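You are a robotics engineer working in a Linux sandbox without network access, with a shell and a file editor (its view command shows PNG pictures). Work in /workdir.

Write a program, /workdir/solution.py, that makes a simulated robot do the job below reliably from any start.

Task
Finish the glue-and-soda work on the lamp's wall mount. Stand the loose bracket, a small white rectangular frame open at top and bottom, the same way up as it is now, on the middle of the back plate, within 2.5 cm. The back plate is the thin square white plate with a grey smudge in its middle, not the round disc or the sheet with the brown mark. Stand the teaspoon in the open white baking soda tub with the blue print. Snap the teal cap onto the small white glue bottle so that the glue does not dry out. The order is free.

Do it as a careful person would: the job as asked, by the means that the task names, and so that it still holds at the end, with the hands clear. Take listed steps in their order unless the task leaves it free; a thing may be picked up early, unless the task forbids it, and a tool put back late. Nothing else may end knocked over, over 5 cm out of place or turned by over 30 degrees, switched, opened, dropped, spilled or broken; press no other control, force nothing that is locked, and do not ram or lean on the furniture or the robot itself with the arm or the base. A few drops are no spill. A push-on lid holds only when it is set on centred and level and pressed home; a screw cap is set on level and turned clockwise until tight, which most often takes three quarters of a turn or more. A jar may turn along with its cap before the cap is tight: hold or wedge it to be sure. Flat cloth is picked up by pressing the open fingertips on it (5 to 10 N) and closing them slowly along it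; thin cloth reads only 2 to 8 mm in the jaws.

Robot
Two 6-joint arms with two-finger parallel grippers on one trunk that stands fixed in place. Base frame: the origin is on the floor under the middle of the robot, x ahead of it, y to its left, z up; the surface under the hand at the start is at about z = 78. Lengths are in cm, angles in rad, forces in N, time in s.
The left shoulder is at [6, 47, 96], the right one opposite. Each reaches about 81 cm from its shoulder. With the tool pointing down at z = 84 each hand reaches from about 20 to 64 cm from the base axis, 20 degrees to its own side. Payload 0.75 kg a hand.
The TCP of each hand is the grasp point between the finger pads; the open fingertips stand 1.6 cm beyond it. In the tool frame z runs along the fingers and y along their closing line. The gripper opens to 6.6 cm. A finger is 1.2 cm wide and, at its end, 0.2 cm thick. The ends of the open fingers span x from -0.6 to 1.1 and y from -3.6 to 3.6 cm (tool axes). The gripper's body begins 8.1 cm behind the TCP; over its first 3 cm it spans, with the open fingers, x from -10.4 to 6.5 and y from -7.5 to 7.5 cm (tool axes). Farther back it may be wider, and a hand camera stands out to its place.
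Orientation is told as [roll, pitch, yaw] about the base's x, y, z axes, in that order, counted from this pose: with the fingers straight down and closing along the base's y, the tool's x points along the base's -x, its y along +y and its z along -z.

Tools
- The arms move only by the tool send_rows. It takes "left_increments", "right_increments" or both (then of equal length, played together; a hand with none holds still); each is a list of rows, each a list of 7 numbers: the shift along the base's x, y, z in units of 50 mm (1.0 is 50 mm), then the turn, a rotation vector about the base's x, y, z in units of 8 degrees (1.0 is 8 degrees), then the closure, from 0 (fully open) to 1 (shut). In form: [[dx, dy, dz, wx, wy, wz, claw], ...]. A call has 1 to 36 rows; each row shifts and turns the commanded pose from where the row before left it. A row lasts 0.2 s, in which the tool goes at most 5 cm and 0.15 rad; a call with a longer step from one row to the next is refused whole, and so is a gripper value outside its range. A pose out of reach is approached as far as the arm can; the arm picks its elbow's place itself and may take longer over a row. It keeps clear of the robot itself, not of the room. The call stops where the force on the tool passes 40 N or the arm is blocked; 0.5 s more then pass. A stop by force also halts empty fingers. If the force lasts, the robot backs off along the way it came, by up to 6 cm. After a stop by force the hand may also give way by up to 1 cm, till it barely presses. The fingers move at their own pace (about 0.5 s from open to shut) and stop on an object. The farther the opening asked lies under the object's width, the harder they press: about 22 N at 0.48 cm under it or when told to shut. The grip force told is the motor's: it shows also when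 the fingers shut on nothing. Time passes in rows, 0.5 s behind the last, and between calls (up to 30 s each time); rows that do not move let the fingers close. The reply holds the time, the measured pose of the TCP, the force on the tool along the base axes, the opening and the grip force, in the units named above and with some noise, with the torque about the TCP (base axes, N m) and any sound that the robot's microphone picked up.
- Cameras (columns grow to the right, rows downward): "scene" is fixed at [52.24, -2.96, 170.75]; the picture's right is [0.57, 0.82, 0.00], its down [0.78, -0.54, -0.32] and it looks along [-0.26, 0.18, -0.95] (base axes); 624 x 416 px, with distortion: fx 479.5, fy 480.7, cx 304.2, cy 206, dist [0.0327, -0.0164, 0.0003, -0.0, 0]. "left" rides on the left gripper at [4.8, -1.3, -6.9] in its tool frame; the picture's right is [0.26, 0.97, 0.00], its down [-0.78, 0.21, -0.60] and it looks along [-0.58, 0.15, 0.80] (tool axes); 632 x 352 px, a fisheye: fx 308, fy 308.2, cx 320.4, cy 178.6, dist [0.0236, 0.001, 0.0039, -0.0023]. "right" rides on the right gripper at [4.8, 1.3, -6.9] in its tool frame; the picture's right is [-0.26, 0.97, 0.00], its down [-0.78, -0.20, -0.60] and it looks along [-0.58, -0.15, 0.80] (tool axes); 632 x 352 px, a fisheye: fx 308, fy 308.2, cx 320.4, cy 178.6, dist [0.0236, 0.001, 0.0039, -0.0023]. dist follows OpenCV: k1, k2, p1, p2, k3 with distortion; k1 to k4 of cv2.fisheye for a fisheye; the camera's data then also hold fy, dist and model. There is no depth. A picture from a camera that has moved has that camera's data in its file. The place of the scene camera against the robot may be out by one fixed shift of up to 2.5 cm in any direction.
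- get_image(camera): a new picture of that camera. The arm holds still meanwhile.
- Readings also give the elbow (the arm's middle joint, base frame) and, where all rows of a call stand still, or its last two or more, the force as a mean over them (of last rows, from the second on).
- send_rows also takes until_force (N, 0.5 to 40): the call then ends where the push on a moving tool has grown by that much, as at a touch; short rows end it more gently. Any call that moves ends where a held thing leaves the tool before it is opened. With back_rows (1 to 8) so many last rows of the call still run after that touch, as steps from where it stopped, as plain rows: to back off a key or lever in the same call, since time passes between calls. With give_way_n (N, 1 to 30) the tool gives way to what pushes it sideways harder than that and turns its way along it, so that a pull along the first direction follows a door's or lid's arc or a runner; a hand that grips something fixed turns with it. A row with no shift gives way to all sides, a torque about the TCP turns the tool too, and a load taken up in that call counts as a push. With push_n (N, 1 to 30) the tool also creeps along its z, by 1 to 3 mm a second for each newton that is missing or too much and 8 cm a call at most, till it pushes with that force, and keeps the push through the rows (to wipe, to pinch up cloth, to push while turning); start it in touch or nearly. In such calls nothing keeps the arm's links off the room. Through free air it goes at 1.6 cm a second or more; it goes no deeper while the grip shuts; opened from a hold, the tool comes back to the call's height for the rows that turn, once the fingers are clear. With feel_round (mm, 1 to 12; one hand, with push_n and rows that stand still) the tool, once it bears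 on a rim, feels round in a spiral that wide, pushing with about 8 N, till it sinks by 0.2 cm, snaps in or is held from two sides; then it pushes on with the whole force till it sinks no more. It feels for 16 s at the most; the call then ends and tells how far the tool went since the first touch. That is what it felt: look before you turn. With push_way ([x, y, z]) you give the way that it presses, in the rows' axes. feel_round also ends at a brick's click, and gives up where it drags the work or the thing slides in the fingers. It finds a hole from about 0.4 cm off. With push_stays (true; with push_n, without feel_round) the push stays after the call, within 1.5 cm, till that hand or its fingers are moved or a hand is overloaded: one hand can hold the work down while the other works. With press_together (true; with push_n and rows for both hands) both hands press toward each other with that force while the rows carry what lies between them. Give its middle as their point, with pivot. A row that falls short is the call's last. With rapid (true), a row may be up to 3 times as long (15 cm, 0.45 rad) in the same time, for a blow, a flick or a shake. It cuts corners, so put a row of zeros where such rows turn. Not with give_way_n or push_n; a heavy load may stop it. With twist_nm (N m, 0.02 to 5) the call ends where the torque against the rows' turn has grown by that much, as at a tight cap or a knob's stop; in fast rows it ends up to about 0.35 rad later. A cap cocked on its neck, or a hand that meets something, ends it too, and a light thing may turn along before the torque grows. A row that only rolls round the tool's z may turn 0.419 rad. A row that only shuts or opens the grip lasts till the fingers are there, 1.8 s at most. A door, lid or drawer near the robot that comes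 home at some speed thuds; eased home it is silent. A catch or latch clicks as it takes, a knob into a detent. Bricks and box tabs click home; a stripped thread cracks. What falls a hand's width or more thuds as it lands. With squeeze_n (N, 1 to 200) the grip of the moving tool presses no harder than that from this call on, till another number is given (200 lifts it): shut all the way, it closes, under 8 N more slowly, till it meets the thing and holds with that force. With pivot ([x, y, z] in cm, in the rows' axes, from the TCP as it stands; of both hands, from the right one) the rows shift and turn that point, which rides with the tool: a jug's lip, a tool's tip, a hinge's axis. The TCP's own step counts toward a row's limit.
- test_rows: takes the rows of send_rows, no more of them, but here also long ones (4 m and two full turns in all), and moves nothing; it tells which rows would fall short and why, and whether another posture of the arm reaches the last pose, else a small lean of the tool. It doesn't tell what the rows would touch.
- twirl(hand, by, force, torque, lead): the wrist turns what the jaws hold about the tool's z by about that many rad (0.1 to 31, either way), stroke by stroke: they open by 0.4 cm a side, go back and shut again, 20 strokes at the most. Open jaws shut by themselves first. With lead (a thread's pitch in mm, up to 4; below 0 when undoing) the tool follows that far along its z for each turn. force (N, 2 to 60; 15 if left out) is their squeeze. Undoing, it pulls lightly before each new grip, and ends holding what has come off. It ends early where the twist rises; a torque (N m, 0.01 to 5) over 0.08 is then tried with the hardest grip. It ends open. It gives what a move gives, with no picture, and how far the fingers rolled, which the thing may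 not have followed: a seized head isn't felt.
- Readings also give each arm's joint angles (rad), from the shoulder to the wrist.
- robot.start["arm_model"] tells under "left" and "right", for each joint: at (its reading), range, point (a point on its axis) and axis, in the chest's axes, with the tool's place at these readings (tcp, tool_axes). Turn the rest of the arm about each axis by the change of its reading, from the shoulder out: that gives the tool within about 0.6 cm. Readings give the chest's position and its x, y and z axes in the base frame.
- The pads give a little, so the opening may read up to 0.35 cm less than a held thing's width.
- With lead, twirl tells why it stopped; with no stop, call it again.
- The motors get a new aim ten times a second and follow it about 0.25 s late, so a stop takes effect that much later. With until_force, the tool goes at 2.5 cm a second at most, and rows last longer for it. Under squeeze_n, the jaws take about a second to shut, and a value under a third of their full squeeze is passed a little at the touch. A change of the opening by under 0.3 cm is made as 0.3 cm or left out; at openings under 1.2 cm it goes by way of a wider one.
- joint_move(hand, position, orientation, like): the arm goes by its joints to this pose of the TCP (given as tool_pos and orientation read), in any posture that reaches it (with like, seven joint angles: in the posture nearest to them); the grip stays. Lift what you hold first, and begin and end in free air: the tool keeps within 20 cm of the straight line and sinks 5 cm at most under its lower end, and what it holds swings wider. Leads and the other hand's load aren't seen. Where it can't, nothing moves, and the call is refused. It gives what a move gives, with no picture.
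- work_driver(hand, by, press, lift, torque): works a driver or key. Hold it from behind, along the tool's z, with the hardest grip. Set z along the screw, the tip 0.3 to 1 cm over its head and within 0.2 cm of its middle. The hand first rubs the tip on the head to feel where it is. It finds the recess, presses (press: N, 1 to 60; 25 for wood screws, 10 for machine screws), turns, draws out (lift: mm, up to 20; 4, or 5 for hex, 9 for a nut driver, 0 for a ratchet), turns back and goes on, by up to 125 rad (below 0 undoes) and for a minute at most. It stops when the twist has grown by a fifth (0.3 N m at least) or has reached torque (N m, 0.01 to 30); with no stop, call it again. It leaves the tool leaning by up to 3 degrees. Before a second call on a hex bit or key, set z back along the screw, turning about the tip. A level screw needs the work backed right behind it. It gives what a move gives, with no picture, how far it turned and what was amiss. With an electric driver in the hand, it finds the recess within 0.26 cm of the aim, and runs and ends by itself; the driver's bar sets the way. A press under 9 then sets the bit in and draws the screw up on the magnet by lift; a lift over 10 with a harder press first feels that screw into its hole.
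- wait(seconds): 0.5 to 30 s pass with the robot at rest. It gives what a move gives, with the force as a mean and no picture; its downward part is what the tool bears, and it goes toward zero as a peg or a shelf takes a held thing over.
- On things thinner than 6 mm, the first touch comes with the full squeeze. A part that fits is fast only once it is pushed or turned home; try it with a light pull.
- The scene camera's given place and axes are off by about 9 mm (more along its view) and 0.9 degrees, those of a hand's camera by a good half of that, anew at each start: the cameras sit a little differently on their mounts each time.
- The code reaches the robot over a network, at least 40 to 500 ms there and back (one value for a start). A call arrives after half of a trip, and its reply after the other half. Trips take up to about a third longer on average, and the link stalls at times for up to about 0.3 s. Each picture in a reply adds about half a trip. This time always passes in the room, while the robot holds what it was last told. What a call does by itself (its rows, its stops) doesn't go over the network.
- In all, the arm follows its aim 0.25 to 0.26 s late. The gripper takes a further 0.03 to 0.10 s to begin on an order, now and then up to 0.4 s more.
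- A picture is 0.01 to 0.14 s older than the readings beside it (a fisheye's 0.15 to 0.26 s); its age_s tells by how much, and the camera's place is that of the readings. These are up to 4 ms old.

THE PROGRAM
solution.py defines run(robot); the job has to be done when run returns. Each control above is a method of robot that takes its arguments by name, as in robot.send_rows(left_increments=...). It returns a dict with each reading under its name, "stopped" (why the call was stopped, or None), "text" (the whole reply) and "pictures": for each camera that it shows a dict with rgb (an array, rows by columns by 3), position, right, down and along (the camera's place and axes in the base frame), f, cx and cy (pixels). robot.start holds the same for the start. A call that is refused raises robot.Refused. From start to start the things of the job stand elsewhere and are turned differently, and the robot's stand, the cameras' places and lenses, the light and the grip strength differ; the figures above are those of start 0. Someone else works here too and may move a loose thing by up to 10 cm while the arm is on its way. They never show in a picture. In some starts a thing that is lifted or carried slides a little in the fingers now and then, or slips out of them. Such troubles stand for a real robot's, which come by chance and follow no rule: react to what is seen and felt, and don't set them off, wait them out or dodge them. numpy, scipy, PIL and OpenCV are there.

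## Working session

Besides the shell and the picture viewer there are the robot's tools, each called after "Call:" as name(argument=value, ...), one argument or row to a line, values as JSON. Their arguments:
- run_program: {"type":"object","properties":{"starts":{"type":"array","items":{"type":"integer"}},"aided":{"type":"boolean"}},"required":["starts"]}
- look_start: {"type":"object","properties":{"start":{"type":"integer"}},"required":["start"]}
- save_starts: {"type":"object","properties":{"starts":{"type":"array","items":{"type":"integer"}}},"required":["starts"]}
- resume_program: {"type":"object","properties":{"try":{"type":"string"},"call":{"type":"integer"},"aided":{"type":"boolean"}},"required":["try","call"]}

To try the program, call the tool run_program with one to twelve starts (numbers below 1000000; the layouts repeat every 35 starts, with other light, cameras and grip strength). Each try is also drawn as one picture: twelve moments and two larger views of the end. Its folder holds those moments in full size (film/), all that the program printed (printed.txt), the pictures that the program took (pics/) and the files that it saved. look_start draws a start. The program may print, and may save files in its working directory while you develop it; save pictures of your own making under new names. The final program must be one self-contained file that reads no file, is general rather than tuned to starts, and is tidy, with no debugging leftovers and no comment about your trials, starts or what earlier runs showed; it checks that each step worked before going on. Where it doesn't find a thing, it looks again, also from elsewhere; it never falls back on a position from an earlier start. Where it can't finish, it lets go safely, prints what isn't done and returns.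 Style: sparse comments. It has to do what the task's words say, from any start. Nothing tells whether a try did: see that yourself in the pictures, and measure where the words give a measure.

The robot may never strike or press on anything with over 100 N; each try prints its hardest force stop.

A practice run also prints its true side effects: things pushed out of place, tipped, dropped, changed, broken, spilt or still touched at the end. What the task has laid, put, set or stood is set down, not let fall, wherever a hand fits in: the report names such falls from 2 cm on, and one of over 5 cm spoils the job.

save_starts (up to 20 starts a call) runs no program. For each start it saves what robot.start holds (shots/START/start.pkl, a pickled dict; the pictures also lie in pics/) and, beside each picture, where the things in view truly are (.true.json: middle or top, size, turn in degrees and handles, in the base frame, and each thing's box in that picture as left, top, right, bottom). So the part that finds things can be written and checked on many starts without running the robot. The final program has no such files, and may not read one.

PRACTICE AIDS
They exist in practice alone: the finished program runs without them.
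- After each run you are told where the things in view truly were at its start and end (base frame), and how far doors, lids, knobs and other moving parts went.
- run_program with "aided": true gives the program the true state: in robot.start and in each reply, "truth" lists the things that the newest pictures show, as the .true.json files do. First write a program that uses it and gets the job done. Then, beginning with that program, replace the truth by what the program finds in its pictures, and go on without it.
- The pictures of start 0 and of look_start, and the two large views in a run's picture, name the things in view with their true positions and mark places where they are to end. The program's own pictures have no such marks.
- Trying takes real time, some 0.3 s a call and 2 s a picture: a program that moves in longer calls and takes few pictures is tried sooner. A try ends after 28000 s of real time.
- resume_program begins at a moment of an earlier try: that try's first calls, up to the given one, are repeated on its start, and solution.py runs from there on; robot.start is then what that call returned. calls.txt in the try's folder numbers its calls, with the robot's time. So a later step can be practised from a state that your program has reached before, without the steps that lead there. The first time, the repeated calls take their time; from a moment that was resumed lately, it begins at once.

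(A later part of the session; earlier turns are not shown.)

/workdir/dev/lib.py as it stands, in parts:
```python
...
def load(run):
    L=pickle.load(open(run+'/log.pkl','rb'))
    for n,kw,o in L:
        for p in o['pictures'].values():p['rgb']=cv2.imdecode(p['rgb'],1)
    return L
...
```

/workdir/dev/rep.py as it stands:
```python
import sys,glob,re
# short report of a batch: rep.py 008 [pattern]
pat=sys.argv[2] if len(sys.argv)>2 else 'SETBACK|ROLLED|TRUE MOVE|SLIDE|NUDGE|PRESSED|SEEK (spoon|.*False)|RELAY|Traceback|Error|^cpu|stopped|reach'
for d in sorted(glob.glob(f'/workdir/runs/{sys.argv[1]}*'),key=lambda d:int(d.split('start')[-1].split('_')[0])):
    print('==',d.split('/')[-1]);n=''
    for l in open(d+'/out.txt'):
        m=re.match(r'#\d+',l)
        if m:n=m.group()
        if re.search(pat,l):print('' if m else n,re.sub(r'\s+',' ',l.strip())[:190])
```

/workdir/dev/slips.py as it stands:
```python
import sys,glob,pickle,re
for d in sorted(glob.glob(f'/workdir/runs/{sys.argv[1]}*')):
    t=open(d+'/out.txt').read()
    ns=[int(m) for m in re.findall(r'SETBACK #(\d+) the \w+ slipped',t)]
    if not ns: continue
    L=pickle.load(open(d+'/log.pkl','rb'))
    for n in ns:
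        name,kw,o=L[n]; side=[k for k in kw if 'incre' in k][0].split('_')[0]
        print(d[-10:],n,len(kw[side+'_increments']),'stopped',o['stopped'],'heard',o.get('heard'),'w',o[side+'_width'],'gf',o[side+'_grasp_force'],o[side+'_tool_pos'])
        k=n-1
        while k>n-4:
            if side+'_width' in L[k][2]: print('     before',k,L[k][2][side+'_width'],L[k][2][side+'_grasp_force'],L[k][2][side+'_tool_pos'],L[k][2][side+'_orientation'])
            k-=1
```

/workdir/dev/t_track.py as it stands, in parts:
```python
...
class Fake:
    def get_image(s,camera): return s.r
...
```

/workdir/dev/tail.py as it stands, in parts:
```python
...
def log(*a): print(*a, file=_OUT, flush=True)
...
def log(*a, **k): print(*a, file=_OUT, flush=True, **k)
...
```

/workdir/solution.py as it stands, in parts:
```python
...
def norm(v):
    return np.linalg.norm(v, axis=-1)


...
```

```bash
cd /workdir && python3 dev/rep.py 011 | cut -c1-170; python3 dev/slips.py 011 | cut -c1-220
```

```text
== 011_start14
#20 TRUE MOVE bracket ([31.5, 30.6, 80.0], 0) -> [36.4, 22.2, 80.0] 0 hand [31.24 30.27 85.83]
#20 SETBACK #20 the bracket is not where it was expected
#98 PRESSED True steps 9 F [ 4 6 4 5 4 9 10 19 20 9] off [ 0.04 -0.05 -0.38]
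 #136 r n=3 [60.87 4.12 94.65] w 0.65 F [-16.9 -15.7 -4.7] stopped in row 4 (right hand): the force on the tool passed its limit at 40 N (the readings are from after the 
#136 SETBACK #136 the right arm was stopped: stopped in row 4 (right hand): the force on the tool passed its limit at 40 N (the readings are from after the stop); the com
 #140 r n=9 [59.66 4.03 96.45] w 0.65 F [-24.3 -25.9 -5.2] stopped in row 3 (right hand): the force on the tool passed its limit at 40 N (the readings are from after the 
#140 SETBACK #140 the right arm was stopped: stopped in row 3 (right hand): the force on the tool passed its limit at 40 N (the readings are from after the stop); the com
 #143 r n=9 [59.15 3.28 95.32] w 0.65 F [-24.4 -24.4 -5.4] stopped in row 3 (right hand): the force on the tool passed its limit at 40 N (the readings are from after the 
#143 SETBACK #143 the right arm was stopped: stopped in row 3 (right hand): the force on the tool passed its limit at 40 N (the readings are from after the stop); the com
 #146 r n=9 [58.91 2.86 95.24] w 0.65 F [-26.8 -26.7 -4.7] stopped in row 3 (right hand): the force on the tool passed its limit at 40 N (the readings are from after the 
#146 SETBACK #146 the right arm was stopped: stopped in row 3 (right hand): the force on the tool passed its limit at 40 N (the readings are from after the stop); the com
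 #155 r n=3 [60.64 4.24 94.17] w 0.65 F [-22.4 -20.7 -3.2] stopped in row 4 (right hand): the force on the tool passed its limit at 40 N (the readings are from after the 
#155 SETBACK #155 the right arm was stopped: stopped in row 4 (right hand): the force on the tool passed its limit at 40 N (the readings are from after the stop); the com
#157 RELAY spoon [53. -8. 78.] 0
 #194 r n=28 [59.99 3.43 98.29] w 0.62 F [ 0.3 2. -0.8] {'right hand out of reach, approached as far as the arm can': 'row 22 (row 22: the arm is stretched; short by 1.0 
 #203 r n=7 [61.3 4.33 97.07] w 0.62 F [-14.3 -12.1 -5. ] stopped in row 8 (right hand): the arm was blocked; the commanded pose is now the measured one
#203 SETBACK #203 the right arm was stopped: stopped in row 8 (right hand): the arm was blocked; the commanded pose is now the measured one
 #205 r n=4 [61.21 4.39 96.02] w 0.62 F [-14.2 -12.1 -7.1] {'right hand out of reach, approached as far as the arm can': 'row 1 (row 1: joint 2, 3 at its end (1 is at the
 #207 r n=10 [61.14 4.22 96.77] w 0.62 F [ 3.8 2.5 -4.4] {'right hand out of reach, approached as far as the arm can': 'row 2 (row 2: joint 2, 3 at its end (1 is at the s
 #210 r n=1 [60.99 4.44 97.17] w 0.62 F [-16.4 -15.8 -10.2] {'right hand out of reach, approached as far as the arm can': 'row 1 (row 1: joint 2, 3 at its end (1 is at th
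 #213 r n=2 [61.03 4.5 96.87] w 0.62 F [-13.5 -11.4 -8.9] {'right hand out of reach, approached as far as the arm can': 'row 1 (row 1: joint 2, 3 at its end (1 is at the 
 #216 r n=5 [61.09 4.48 97.5 ] w 0.62 F [8.5 7.2 1. ] {'right hand out of reach, approached as far as the arm can': 'row 1 (row 1: joint 2, 3 at its end (1 is at the shou
 #219 r n=7 [61.13 4.59 97.35] w 0.62 F [ 0. -0.6 -0.4] {'right hand out of reach, approached as far as the arm can': 'row 1 (row 1: joint 2, 3 at its end (1 is at the sh
 #222 r n=8 [61.09 4.84 97.99] w 0.62 F [-7.7 -5.2 2.1] {'right hand out of reach, approached as far as the arm can': 'row 2 (row 2: joint 2, 3 at its end (1 is at the sh
 #225 r n=13 [61.11 4.82 97.89] w 0.62 F [-4.5 -3.5 3.2] {'right hand out of reach, approached as far as the arm can': 'row 1 (row 1: joint 2, 3 at its end (1 is at the s
 #229 r n=7 [ 59.57 2.36 101.46] w 2.81 F [ 8.2 9.2 -1.9] {'right hand out of reach, approached as far as the arm can': 'row 2 (row 2: joint 3 at its end (1 is at the sho
 #233 r n=6 [ 58.13 2.7 101.58] w 6.59 F [-2.8 -4.1 -6.8] {'right hand out of reach, approached as far as the arm can': 'row 2 (row 2: joint 3 at its end (1 is at the sho
#235 SEEK spoon True 2 0.36 [61.74 4.77 83.37] [63.1, 5.6, 84.1]
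 #236 r n=24 [ 60.52 -3.22 102.93] w 6.59 F [ 1.3 1.8 -3.1] {'right hand out of reach, approached as far as the arm can': 'row 4 (row 4: joint 3 at its end (1 is at the s
 #239 r n=22 [ 61.79 -7.4 103.54] w 6.59 F [-17.6 -11.7 -15.7] {'right hand out of reach, approached as far as the arm can': 'row 3 (row 3: joint 3 at its end (1 is at th
 #243 r n=20 [ 62.71 -11.8 104.61] w 6.59 F [ -6.4 -3.6 -11.7] {'right hand out of reach, approached as far as the arm can': 'row 3 (row 3: joint 3 at its end (1 is at th
#244 cpu 84 calls 244
== 011_start15
#87 PRESSED True steps 5 F [ 6 4 16 17 22 7] off [ 0.03 0.01 -0.16]
#110 SETBACK #111 the spoon slipped out of the fingers
#115 TRUE MOVE spoon ([39.2, -26.8, 78.7], 0) -> [38.7, -26.5, 78.7] 0 hand
#132 SETBACK #133 the spoon slipped out of the fingers
#137 TRUE MOVE spoon ([38.7, -26.5, 78.7], 0) -> [38.3, -26.8, 78.7] 18 hand
#181 SEEK spoon True 2 0.61 [62.18 -3.43 83.74] [62.4, -4.0, 83.8]
#189 cpu 68 calls 189
== 011_start16
#20 TRUE MOVE bracket ([40.5, 6.1, 80.0], 0) -> [39.2, 13.0, 80.0] 0 hand [39.46 6.3 85.76]
#20 SETBACK #20 the bracket is not where it was expected
#58 SEEK bracket False 1 0.31 [46.87 21.74 80.19] [47.0, 21.4, 80.2]
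#100 PRESSED True steps 9 F [ 5 5 7 16 16 14 16 17 20 11] off [-0.06 -0.03 -0.32]
#158 SEEK spoon True 2 0.63 [46.42 -9.39 83.86] [46.3, -9.7, 84.1]
#165 cpu 58 calls 165
== 011_start17
#20 TRUE MOVE bracket ([47.6, 12.1, 80.0], 0) -> [46.6, 17.3, 80.0] 0 hand [43.52 11.89 86.01]
#20 SETBACK #20 the bracket is not where it was expected
#101 PRESSED True steps 5 F [ 7 6 10 18 20 11] off [ 0.07 0.04 -0.24]
#151 SEEK spoon True 2 0.5 [48.25 3.51 83.95] [48.0, 3.9, 83.9]
#159 cpu 54 calls 159
== 011_start18
#20 TRUE MOVE bracket ([27.9, 12.8, 80.0], 0) -> [37.1, 8.8, 80.0] 0 hand [29.82 13.48 85.79]
#20 SETBACK #20 the bracket is not where it was expected
#99 PRESSED True steps 4 F [ 6 6 10 15 11] off [ 0.03 0.09 -0.21]
#150 SEEK spoon True 2 0.57 [60.46 -9.55 83.93] [60.6, -10.0, 84.1]
#158 cpu 49 calls 158
== 011_start19
#93 PRESSED True steps 11 F [-2 2 5 12 4 15 17 18 12 14 24 9] off [ 0.02 0.04 -0.21]
#109 TRUE MOVE spoon ([34.5, -19.4, 78.7], 0) -> [34.7, -13.2, 78.7] 18 hand [ 33.18 -20.68 84.54]
#109 SETBACK #109 the spoon is not where it was expected
#123 NUDGE spoon
#131 SEEK spoon False 1 0.05 [ 34.38 -13.38 81.87] [34.6, -13.0, 81.1]
#131 ROLLED 0.19
#133 SETBACK #134 the spoon slipped out of the fingers
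#139 TRUE MOVE spoon ([34.7, -13.2, 78.7], 18) -> [31.1, -10.7, 78.8] 176 hand
#156 SETBACK #157 the spoon slipped out of the fingers
#161 TRUE MOVE spoon ([31.1, -10.7, 78.8], 176) -> [30.6, -10.6, 78.8] 176 hand
#170 NUDGE spoon
#181 SETBACK #182 the spoon slipped out of the fingers
#230 SEEK spoon True 2 0.57 [51.51 -7.21 83.7 ] [51.5, -6.6, 83.8]
#238 cpu 92 calls 238
== 011_start20
#87 PRESSED False steps 13 F [ 4 6 10 15 15 14 16 18 16 20 24 22 18 7] off [-0.02 -0.03 -1.53]
#88 SETBACK #89 the cap did not snap on
#111 PRESSED False steps 7 F [4 5 5 5 6 6 8 4] off [-0.03 0.05 -1.5 ]
#112 SETBACK #113 the cap did not snap on
#140 PRESSED False steps 8 F [ 4 6 6 6 4 6 10 11 4] off [ 0.07 0.02 -1.39]
#141 SETBACK #142 the cap did not snap on
#166 PRESSED False steps 7 F [ 5 6 5 4 4 7 10 9] off [ 0.02 -0.01 -1.24]
#205 SETBACK #206 the spoon slipped out of the fingers
#255 SEEK spoon True 2 0.53 [57.44 -5.65 83.49] [58.1, -6.1, 83.8]
#260 SETBACK #260 the bottle is not where it was expected
#266 SEEK bracket False 1 0.33 [37.09 29.48 80.19] [38.4, 28.8, 80.2]
#268 SEEK bracket False 2 0.31 [37.09 29.48 80.2 ] [38.4, 28.8, 80.2]
#275 cpu 82 calls 275
== 011_start21
#97 PRESSED True steps 13 F [-2 5 6 6 4 12 12 10 18 12 13 14 23 4] off [ 0.12 0.1 -0.02]
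#147 SEEK spoon True 2 0.51 [54.14 10.38 83.66] [54.2, 11.0, 83.8]
#155 cpu 49 calls 155
== 011_start22
#87 PRESSED True steps 5 F [ 5 6 13 16 15 2] off [ 0.07 -0.07 -0.19]
#137 SEEK spoon True 2 0.49 [58.13 -2.24 83.71] [58.1, -1.9, 83.8]
#144 SEEK cap False 1 0.0 [ 27.55 -18.74 86. ] [27.4, -18.8, 86.0]
#149 cpu 48 calls 149
== 011_start23
#80 PRESSED True steps 6 F [ 6 8 16 16 19 23 12] off [ 0.12 -0.03 -0.14]
#138 SEEK spoon True 2 0.52 [54.81 -5.73 83.83] [54.8, -5.3, 83.9]
#141 SEEK bracket False 1 0.33 [45.61 30.56 80.21] [45.3, 31.1, 80.2]
#143 SEEK bracket False 2 0.32 [45.61 30.56 80.21] [45.3, 31.1, 80.2]
#150 cpu 51 calls 150
11_start15 111 5 stopped stopped in row 5 (right hand): the held thing left the tool; the commanded pose is now the measured one heard None w 0.06 gf 0.0 [37.11, -26.45, 82.97]
     before 110 0.67 14.4 [37.17, -26.4, 79.84] [-0.036, -0.285, 0.045]
     before 109 2.81 0.0 [37.16, -26.61, 79.87] [-0.038, -0.281, 0.044]
     before 108 2.81 0.1 [36.99, -26.57, 80.44] [-0.028, -0.274, 0.035]
11_start15 133 5 stopped stopped in row 5 (right hand): the held thing left the tool; the commanded pose is now the measured one heard None w 0.0 gf 18.3 [36.86, -26.34, 83.02]
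     before 132 0.64 17.1 [36.95, -26.24, 79.85] [-0.035, -0.274, 0.063]
     before 131 2.76 0.0 [36.73, -26.38, 79.87] [-0.038, -0.274, 0.061]
     before 130 2.76 0.1 [36.49, -26.4, 80.3] [-0.031, -0.279, 0.058]
11_start19 134 27 stopped stopped in row 4 (right hand): the held thing left the tool; the commanded pose is now the measured one heard None w 0.0 gf 20.0 [33.27, -12.93, 85.84]
     before 133 0.19 13.1 [32.61, -14.25, 83.09] [-0.003, -0.026, 0.555]
     before 131 0.19 13.2 [32.56, -14.34, 82.91] [-0.005, -0.023, 0.555]
11_start19 157 5 stopped stopped in row 5 (right hand): the held thing left the tool; the commanded pose is now the measured one heard None w 0.0 gf 19.2 [29.88, -12.62, 82.92]
     before 156 0.65 17.7 [29.95, -12.61, 80.03] [0.213, -0.511, 0.942]
     before 155 1.82 0.0 [29.85, -12.75, 80.05] [0.214, -0.51, 0.943]
     before 154 1.82 0.1 [29.67, -12.95, 80.43] [0.219, -0.517, 0.939]
11_start19 182 21 stopped stopped in row 19 (right hand): the held thing left the tool; the commanded pose is now the measured one heard None w 0.0 gf 19.0 [34.65, -7.2, 89.79]
     before 181 0.62 22.7 [28.16, -14.45, 82.8] [-0.185, -0.002, -2.158]
     before 179 0.62 22.8 [28.04, -14.54, 82.6] [-0.185, -0.005, -2.157]
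11_start20 206 24 stopped stopped in row 4 (right hand): the held thing left the tool; the commanded pose is now the measured one heard None w 0.0 gf 18.9 [39.25, -14.31, 86.22]
     before 205 0.64 17.7 [37.74, -15.64, 82.79] [-0.04, -0.318, 0.139]
     before 203 0.64 17.5 [37.6, -15.73, 82.62] [-0.044, -0.314, 0.141]
```

```bash
cd /workdir && grep -E "PLAN spoon|AIM spoon" runs/011_start14/out.txt | cut -c1-150; awk '/^#128 /{p=1} p{print} /^#137 /{exit}' runs/011_start14/out.txt | grep -v held | cut -c1-130; echo; grep -E "held cap|PRESSED|SEEK (bot|cap)|SETBACK" runs/011_start20/out.txt | awk '/PRESSED/{print prev; c=3} c>0{print; c--} {prev=$0}' | cut -c1-170; python3 - <<'E'
import pickle
L=pickle.load(open('/workdir/runs/011_start20/log.pkl','rb'))
print([(n,o.get('heard')) for n,(k,kw,o) in enumerate(L) if o.get('heard')])
print([(n,[t['centre'][2] for t in o['truth'] if t['name'] in('glue cap','instant glue bottle')]) for n,(k,kw,o) in enumerate(L) if o['pictures'] and (85<n<92 or 165<n<185 or n>255)])
print([(n,o['left_grasp_force'],o['right_grasp_force']) for n,(k,kw,o) in enumerate(L) if 70<n<90 and 'left_width' in o])
E
ls runs/011_start15; sed -n 108,112p runs/011_start15/calls.txt | cut -c1-200
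```

```text
PLAN spoon right hold 0 [ 0.76  1.03  0.98 -0.27  1.22 -1.16] tool z [ 0.11 -0.23 -0.97] x [ 0.42 -0.87  0.26]
PLAN spoon right hold 0 [ 0.79  1.1   0.84 -0.22  1.02 -2.26] tool z [ 0.26  0.   -0.97] x [0.97 0.   0.26]
AIM spoon [ 0.76  1.25  0.53 -0.08  0.38  0.11] tool z [ 0.62  0.55 -0.56] x [-0.43 -0.36 -0.83]
#128 r n=1 [ 47.07 -15.01  79.58] w 2.78 F [-0.2  0.3  6.7]   err [-0.04 -0.02  0.01] 0.3
#129 r n=0 [ 47.03 -15.06  79.58] w 0.65 F [-4.9 -2.4  7.6]   
#130 r n=5 [ 46.95 -15.1   81.92] w 0.65 F [-3.9 -3.4 -9.6]   err [-0.08 -0.04 -0.64] 0.6
#131 LOOK right  -spoH 0.14/0.2/2
#132 l n=13 [42.47 20.48 98.34] w 6.56 F [0.6 0.4 7. ]   err [-0.25  0.01 -0.81] 1.0
#133 r n=20 [61.29  4.83 95.75] w 0.65 F [-2.3 -4.6  1.9]   err [ 0.54  0.57 -0.45] 3.0
#134 LOOK right  -spoH 0.12/0.2/2
#135 LOOK left  +tub 0.60/1.0/1 -spoH 0.25/0.8/2 +cap 0.48/0.4/4
#136 r n=3 [60.87  4.12 94.65] w 0.65 F [-16.9 -15.7  -4.7] stopped in row 4 (right hand): the force on the tool passed its limit 
SETBACK #136 the right arm was stopped: stopped in row 4 (right hand): the force on the tool passed its limit at 40 N (the reading
#137 r n=0 [60.85  4.12 94.78] w 0.65 F [-19.9 -17.8  -4.9]   

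      held cap est [25.34  1.39 86.73] tilt 0.0 true [26.0, 0.9, 87.0] 1 | relerr [ 0.09 -0.06 -0.27] true [-0.1  0.   4.7] tgt tilt 0
PRESSED False steps 13 F [ 4  6 10 15 15 14 16 18 16 20 24 22 18  7] off [-0.02 -0.03 -1.53]
SEEK bottle True 1 0.43 [25.33  1.49 82.31] [26.0, 1.0, 82.3]
SETBACK #89 the cap did not snap on
      held cap est [25.43  1.43 86.81] tilt 0.4 true [26.0, 1.0, 88.4] 1 | relerr [ 0.09 -0.02 -1.59] true [0.  0.  6.1] tgt tilt 0
PRESSED False steps 7 F [4 5 5 5 6 6 8 4] off [-0.03  0.05 -1.5 ]
SEEK bottle True 1 0.44 [25.25  1.52 82.31] [25.8, 1.0, 82.3]
SETBACK #113 the cap did not snap on
      held cap est [25.35  1.48 86.94] tilt 0.3 true [25.8, 1.1, 88.4] 1 | relerr [ 0.05 -0.1  -1.46] true [0.  0.1 6.1] tgt tilt 0
PRESSED False steps 8 F [ 4  6  6  6  4  6 10 11  4] off [ 0.07  0.02 -1.39]
SEEK bottle True 1 0.44 [25.32  1.5  82.32] [25.8, 1.0, 82.3]
SETBACK #142 the cap did not snap on
      held cap est [25.22  1.63 86.82] tilt 0.4 true [25.8, 1.1, 88.1] 1 | relerr [-0.   -0.05 -1.29] true [0.  0.1 5.8] tgt tilt 0
PRESSED False steps 7 F [ 5  6  5  4  4  7 10  9] off [ 0.02 -0.01 -1.24]
SEEK bottle True 1 0.46 [25.11  1.76 83.73] [25.8, 1.2, 82.3]
SEEK cap True 1 0.75 [25.04  1.57 85.93] [25.8, 1.0, 86.1]
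[]
[(89, [82.3, 87.6]), (168, [82.3, 87.5]), (176, [82.3, 86.1]), (178, [82.3]), (180, [82.3]), (182, [82.3]), (184, [82.3, 86.1]), (258, [82.3, 86.1]), (260, [82.3, 86.1]), (262, [82.3]), (264, [82.3, 86.1]), (266, [82.3, 86.1]), (268, [82.3, 86.1]), (271, [82.3, 86.1]), (273, [82.3, 86.1]), (275, [82.3])]
[(72, 24.3, 0.1), (74, 24.1, 0.1), (75, 24.1, 0.2), (76, 24.0, 0.0), (77, 24.0, 0.1), (78, 24.2, 0.1), (79, 24.2, 0.1), (80, 24.5, 0.1), (81, 24.0, 0.0), (82, 23.7, 0.0), (83, 23.6, 0.1), (84, 24.5, 0.0), (85, 24.0, 0.2), (86, 24.4, 0.1), (87, 23.7, 0.1), (88, 24.0, 0.0)]
calls.txt
cams.pkl
film
film.png
fits.pkl
log.pkl
out.txt
pics
printed.txt
solution.py
108 207.7 s send_rows
109 208.9 s send_rows
110 212.2 s send_rows
111 214.4 s send_rows
112 216.8 s send_rows
```

```bash
cd /workdir && cat > dev/exp_spoon.py <<'E'
import numpy as np
DZ=0.0
def run(robot):
    def rows(r,**k):
        o=robot.send_rows(right_increments=r,**k);return o
    def show(t,o):
        p=robot.get_image(camera='right');T=[x for x in p['truth'] if x['name']=='teaspoon']
        print(t,o['right_tool_pos'][2],o['right_width'],o['right_grasp_force'],o['right_ft_force'][2],(o['stopped'] or '')[:60],[(x['centre'],x['tilt']) for x in T])
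    c=1-2.8/6.6
    for dz,sq in ((0,12),(0,200),(-0.3,12),(-0.3,200)):
        o=rows([[0,0,dz/5,0,0,0,c]]+[[0,0,0,0,0,0,c]]*3);z0=o['right_tool_pos'][2]
        o=rows([[0,0,0,0,0,0,1]]*7,squeeze_n=sq);show(f'shut {dz} {sq}',o)
        for k in range(2):
            o=rows([[0,0,0.13,0,0,0,1]]*2+[[0,0,0,0,0,0,1]]*3);show('  up',o)
        o=rows([[0,0,-0.13,0,0,0,1]]*4+[[0,0,-dz/5,0,0,0,1]]+[[0,0,0,0,0,0,1]]*2)
        o=rows([[0,0,0,0,0,0,c]]*5,squeeze_n=200)
E
cp dev/exp_spoon.py solution.py; python3 - <<'E'
import sys,glob,pickle; sys.path.insert(0,'/workdir/dev')
import numpy as np
rows=[]
for d in glob.glob('/workdir/runs/01[01]_*')+glob.glob('/workdir/runs/009_*'):
    for k,kw,o in pickle.load(open(d+'/log.pkl','rb')):
        for s in ('left','right'):
            if s+'_increments' in kw: rows.append((o[s+'_joint angles'][3],np.linalg.norm(o[s+'_ft_force']),o[s+'_joint angles'][5]))
r=np.array(rows)
for a,b in zip([0,.3,.4,.5,.6,.7,.8,.9,1,1.2,1.5],[.3,.4,.5,.6,.7,.8,.9,1,1.2,1.5,3]):
    m=(r[:,0]>=a)&(r[:,0]<b)
    if m.any():print(a,b,m.sum(),np.percentile(r[m,1],[50,90,100]).round(0))
E
```

```text
0 0.3 24 [10. 23. 26.]
0.3 0.4 7 [10. 24. 26.]
0.4 0.5 9 [24. 37. 37.]
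0.5 0.6 10 [23. 39. 39.]
0.6 0.7 22 [27. 35. 36.]
0.7 0.8 67 [23. 33. 37.]
0.8 0.9 107 [21. 31. 36.]
0.9 1 108 [22. 28. 31.]
1 1.2 338 [14. 25. 30.]
1.2 1.5 522 [10. 21. 27.]
1.5 3 1332 [10. 16. 23.]
```

Call:
resume_program(
  try="011_start15",
  call=109,
  aided=true,
)

```text
start 15: the program ran to its end; ended at 264 s after 36 calls; force stops 1, the hardest at 58 N; side effects: none; picture: runs/012_start15/film.png
truly, at the start (base frame, cm): bracket box middle [39.2, 3.8, 80.0], turned -90.0 degrees; back plate middle [37.9, 17.7, 78.1], turned 27.0 degrees; teaspoon middle [39.2, -26.8, 78.7], turned -1.0 degrees; soda tub middle [60.9, -6.5, 81.5], turned -115.0 degrees; instant glue bottle middle [27.2, -13.9, 82.3], turned -72.0 degrees; glue cap middle [33.0, 5.0, 79.4], turned -90.0 degrees; pipe lamp body middle [60.8, 21.0, 83.6], turned -114.0 degrees; small powder cup middle [62.3, 7.8, 79.6], turned -90.0 degrees; paper sheet middle [60.5, -45.0, 78.0], its own corners [[49.7, -30.3, 78.0], [50.3, -60.0, 78.0], [71.3, -59.7, 78.0], [70.7, -30.0, 78.0]], 100% lying open
truly, at the end (base frame, cm): bracket box middle [37.8, 17.7, 80.2], turned -138.0 degrees; back plate middle [37.9, 17.7, 78.1], turned 27.0 degrees; teaspoon middle [39.1, -29.2, 78.7], turned 17.0 degrees; soda tub middle [60.9, -6.5, 81.5], turned -115.0 degrees; instant glue bottle middle [27.1, -13.9, 82.3], turned -72.0 degrees; glue cap middle [27.1, -13.9, 86.0], turned -10.0 degrees; paper sheet middle [60.5, -45.0, 78.0], its own corners [[49.7, -30.3, 78.0], [50.3, -60.0, 78.0], [71.3, -59.7, 78.0], [70.7, -30.0, 78.0]], 100% lying open; marked pipe middle [57.0, 48.0, 84.8], turned -90.0 degrees; eraser middle [74.0, -21.0, 78.6], turned -20.0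 degrees; pipe cradle middle [57.0, 48.0, 79.8], turned -90.0 degrees; top disc middle [55.0, 65.0, 78.1], turned -90.0 degrees; pencil middle [58.7, -63.5, 78.4], turned 4.0 degrees; small powder cup middle [62.3, 7.8, 79.6], turned -90.0 degrees; steel ruler middle [75.0, -48.0, 78.0], turned -92.0 degrees
truly, parts that move: compass leg turns from 0 (shut) to 75 (open) degrees: 12 at the start, 12 to 12 on the way, 12 at the end; kitchen scale tare button slides from 0 (shut) to 2 (open) mm: -0 at the start, -0 to -0 on the way, -0 at the end
shut 0 12 79.85 0.66 15.1 3.5  [([39.2, -26.7, 78.7], 1)]
  up 79.96 0.66 14.9 -10.0  [([38.7, -26.9, 78.8], 1)]
  up 81.28 0.01 0.0 1.0 stopped in row 5 (right hand): the held thing left the tool; [([38.5, -27.0, 78.7], 18)]
shut 0 200 79.83 0.0 18.2 16.9  [([39.1, -29.0, 78.7], 18)]
  up 79.82 0.0 18.0 -5.0  [([39.1, -29.0, 78.7], 18)]
  up 80.46 0.0 18.2 -7.9  [([39.1, -29.0, 78.7], 18)]
shut -0.3 12 79.84 0.0 15.6 4.8  [([39.1, -29.2, 78.7], 18)]
  up 80.06 0.0 15.3 -9.4  [([39.1, -29.2, 78.7], 18)]
  up 81.21 0.0 15.5 -9.5  [([39.1, -29.2, 78.7], 18)]
shut -0.3 200 79.89 0.0 18.2 6.1  [([39.1, -29.2, 78.7], 18)]
  up 80.1 0.0 17.9 -8.9  [([39.1, -29.2, 78.7], 18)]
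  up 81.28 0.0 17.9 -9.4  [([39.1, -29.2, 78.7], 18)]
```

```bash
cd /workdir && cat > solution.py <<'E'
import numpy as np
def run(robot):
    def rows(r,**k):
        return robot.send_rows(right_increments=r,**k)
    def show(t,o):
        p=robot.get_image(camera='right');T=[x for x in p['truth'] if x['name']=='teaspoon']
        print(t,o['right_tool_pos'],o['right_width'],o['right_grasp_force'],(o['stopped'] or '')[:60],[(x['centre'],x['tilt']) for x in T])
    c=1-2.8/6.6
    for dx in (2.3,-0.8,-0.8,-0.7):
        o=rows([[0,0,0.2,0,0,0,c],[dx/5,0,0,0,0,0,c],[0,0,0,0,0,0,c],[0,0,-0.1,0,0,0,c],[0,0,-0.1,0,0,0,c]]+[[0,0,0,0,0,0,c]]*3)
        o=rows([[0,0,0,0,0,0,1]]*7,squeeze_n=12);show(f'shut {dx}',o)
        o=rows([[0,0,0.2,0,0,0,1]]*4+[[0,0,0,0,0,0,1]]*8);show('  up',o)
        if o['stopped']:return
        o=rows([[0,0,-0.1,0,0,0,1]]*8+[[0,0,0,0,0,0,1]]*2)
        o=rows([[0,0,0,0,0,0,c]]*5,squeeze_n=200)
E
```

```text
(no output)
```

Call:
resume_program(
  try="011_start15",
  call=109,
  aided=true,
)

```text
start 15: the program ran to its end; ended at 248 s after 19 calls; force stops 0; side effects: none; picture: runs/013_start15/film.png
truly, at the start (base frame, cm): bracket box middle [39.2, 3.8, 80.0], turned -90.0 degrees; back plate middle [37.9, 17.7, 78.1], turned 27.0 degrees; teaspoon middle [39.2, -26.8, 78.7], turned -1.0 degrees; soda tub middle [60.9, -6.5, 81.5], turned -115.0 degrees; instant glue bottle middle [27.2, -13.9, 82.3], turned -72.0 degrees; glue cap middle [33.0, 5.0, 79.4], turned -90.0 degrees; pipe lamp body middle [60.8, 21.0, 83.6], turned -114.0 degrees; small powder cup middle [62.3, 7.8, 79.6], turned -90.0 degrees; paper sheet middle [60.5, -45.0, 78.0], its own corners [[49.7, -30.3, 78.0], [50.3, -60.0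, 78.0], [71.3, -59.7, 78.0], [70.7, -30.0, 78.0]], 100% lying open
truly, at the end (base frame, cm): bracket box middle [37.8, 17.7, 80.2], turned -138.0 degrees; back plate middle [37.9, 17.7, 78.1], turned 27.0 degrees; teaspoon middle [38.0, -26.9, 78.7], turned 0.0 degrees; soda tub middle [60.9, -6.5, 81.5], turned -115.0 degrees; instant glue bottle middle [27.1, -13.9, 82.3], turned -72.0 degrees; glue cap middle [27.1, -13.9, 86.0], turned -10.0 degrees; paper sheet middle [60.5, -45.0, 78.0], its own corners [[49.7, -30.3, 78.0], [50.3, -60.0, 78.0], [71.3, -59.7, 78.0], [70.7, -30.0, 78.0]], 100% lying open; marked pipe middle [57.0, 48.0, 84.8], turned -90.0 degrees; eraser middle [74.0, -21.0, 78.6], turned -20.0 degrees; pipe cradle middle [57.0, 48.0, 79.8], turned -90.0 degrees; top disc middle [55.0, 65.0, 78.1], turned -90.0 degrees; pencil middle [58.7, -63.5, 78.4], turned 4.0 degrees; small powder cup middle [62.3, 7.8, 79.6], turned -90.0 degrees; steel ruler middle [75.0, -48.0, 78.0], turned -92.0 degrees
truly, parts that move: kitchen scale tare button slides from 0 (shut) to 2 (open) mm: -0 at the start, -0 to -0 on the way, -0 at the end
shut 2.3 [39.52, -26.29, 79.85] 0.52 11.4  [([39.3, -26.6, 78.7], 11)]
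  up [39.17, -26.58, 82.6] 0.52 12.0  [([38.9, -26.8, 81.5], 12)]
shut -0.8 [38.98, -26.27, 79.82] 0.57 12.3  [([39.6, -26.5, 78.7], 6)]
  up [38.41, -26.67, 82.59] 0.57 11.8  [([39.0, -26.9, 81.5], 7)]
shut -0.8 [38.18, -26.18, 79.93] 0.63 11.6  [([39.6, -26.4, 78.7], 4)]
  up [37.61, -26.61, 82.66] 0.0 18.1 stopped in row 7 (right hand): the held thing left the tool; [([38.0, -26.9, 78.7], 5)]
```

```bash
cd /workdir && awk '/^#12[89] /{p=1} p{print} /^#183 /{exit}' runs/011_start19/out.txt | grep -E "LOOK|PLAN|HUNT|held|SETB|NUDGE" | sed -E 's/ [+-?](pla|tub|bra|bot|cap) [-0-9.]+\/[0-9.]+\/[0-9]+//g' | cut -c1-140; python3 dev/pv.py runs/011_start19 /tmp/a.png 4 300 130:spoon 143:spoon 147:spoon 151:spoon 165:spoon 170:spoon 174:spoon 180:spoon
```

```text
SETBACK #134 the spoon slipped out of the fingers
#139 LOOK scene 
HUNT spoon [ 31.21 -10.98  79.15] [31.1, -10.7, 78.8]
PLAN spoon right hold 2 [ 0.82  0.55  2.02  1.28  0.29 -1.41] tool z [ 0.11  0.52 -0.85] x [-0.48 -0.72 -0.5 ]
#142 LOOK right 
#144 LOOK right  +spo 0.50/1.0/2
#147 LOOK right  +spo 0.44/0.9/2
#149 LOOK right  +spo 0.45/0.8/0
#151 LOOK right  +spo 0.41/0.8/0
#153 LOOK right  +spo 0.43/0.8/1
SETBACK #157 the spoon slipped out of the fingers
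#161 LOOK scene 
HUNT spoon [ 30.62 -10.76  79.15] [30.6, -10.6, 78.8]
PLAN spoon right hold 1 [0.86 0.67 1.66 0.26 0.87 2.74] tool z [-0.18  0.09 -0.98] x [0.46 0.89 0.  ]
#164 LOOK right 
#166 LOOK right  +spo 0.51/1.0/3
#169 LOOK right  +spo 0.36/0.4/4
      NUDGE spoon
#171 LOOK right  +spo 0.44/0.5/2
#173 LOOK right  +spo 0.51/0.4/1
#175 LOOK right  +spo 0.46/0.4/0
#180 LOOK right  -spoH -0.04/0.2/4
      held spoon est [ 30.04 -11.38  81.29] tilt 172.5 true [30.5, -10.5, 81.6] 175 | relerr [-0.53 -0.36 -0.25] true [-18.3  -2.8   0.1] tg
SETBACK #182 the spoon slipped out of the fingers
```

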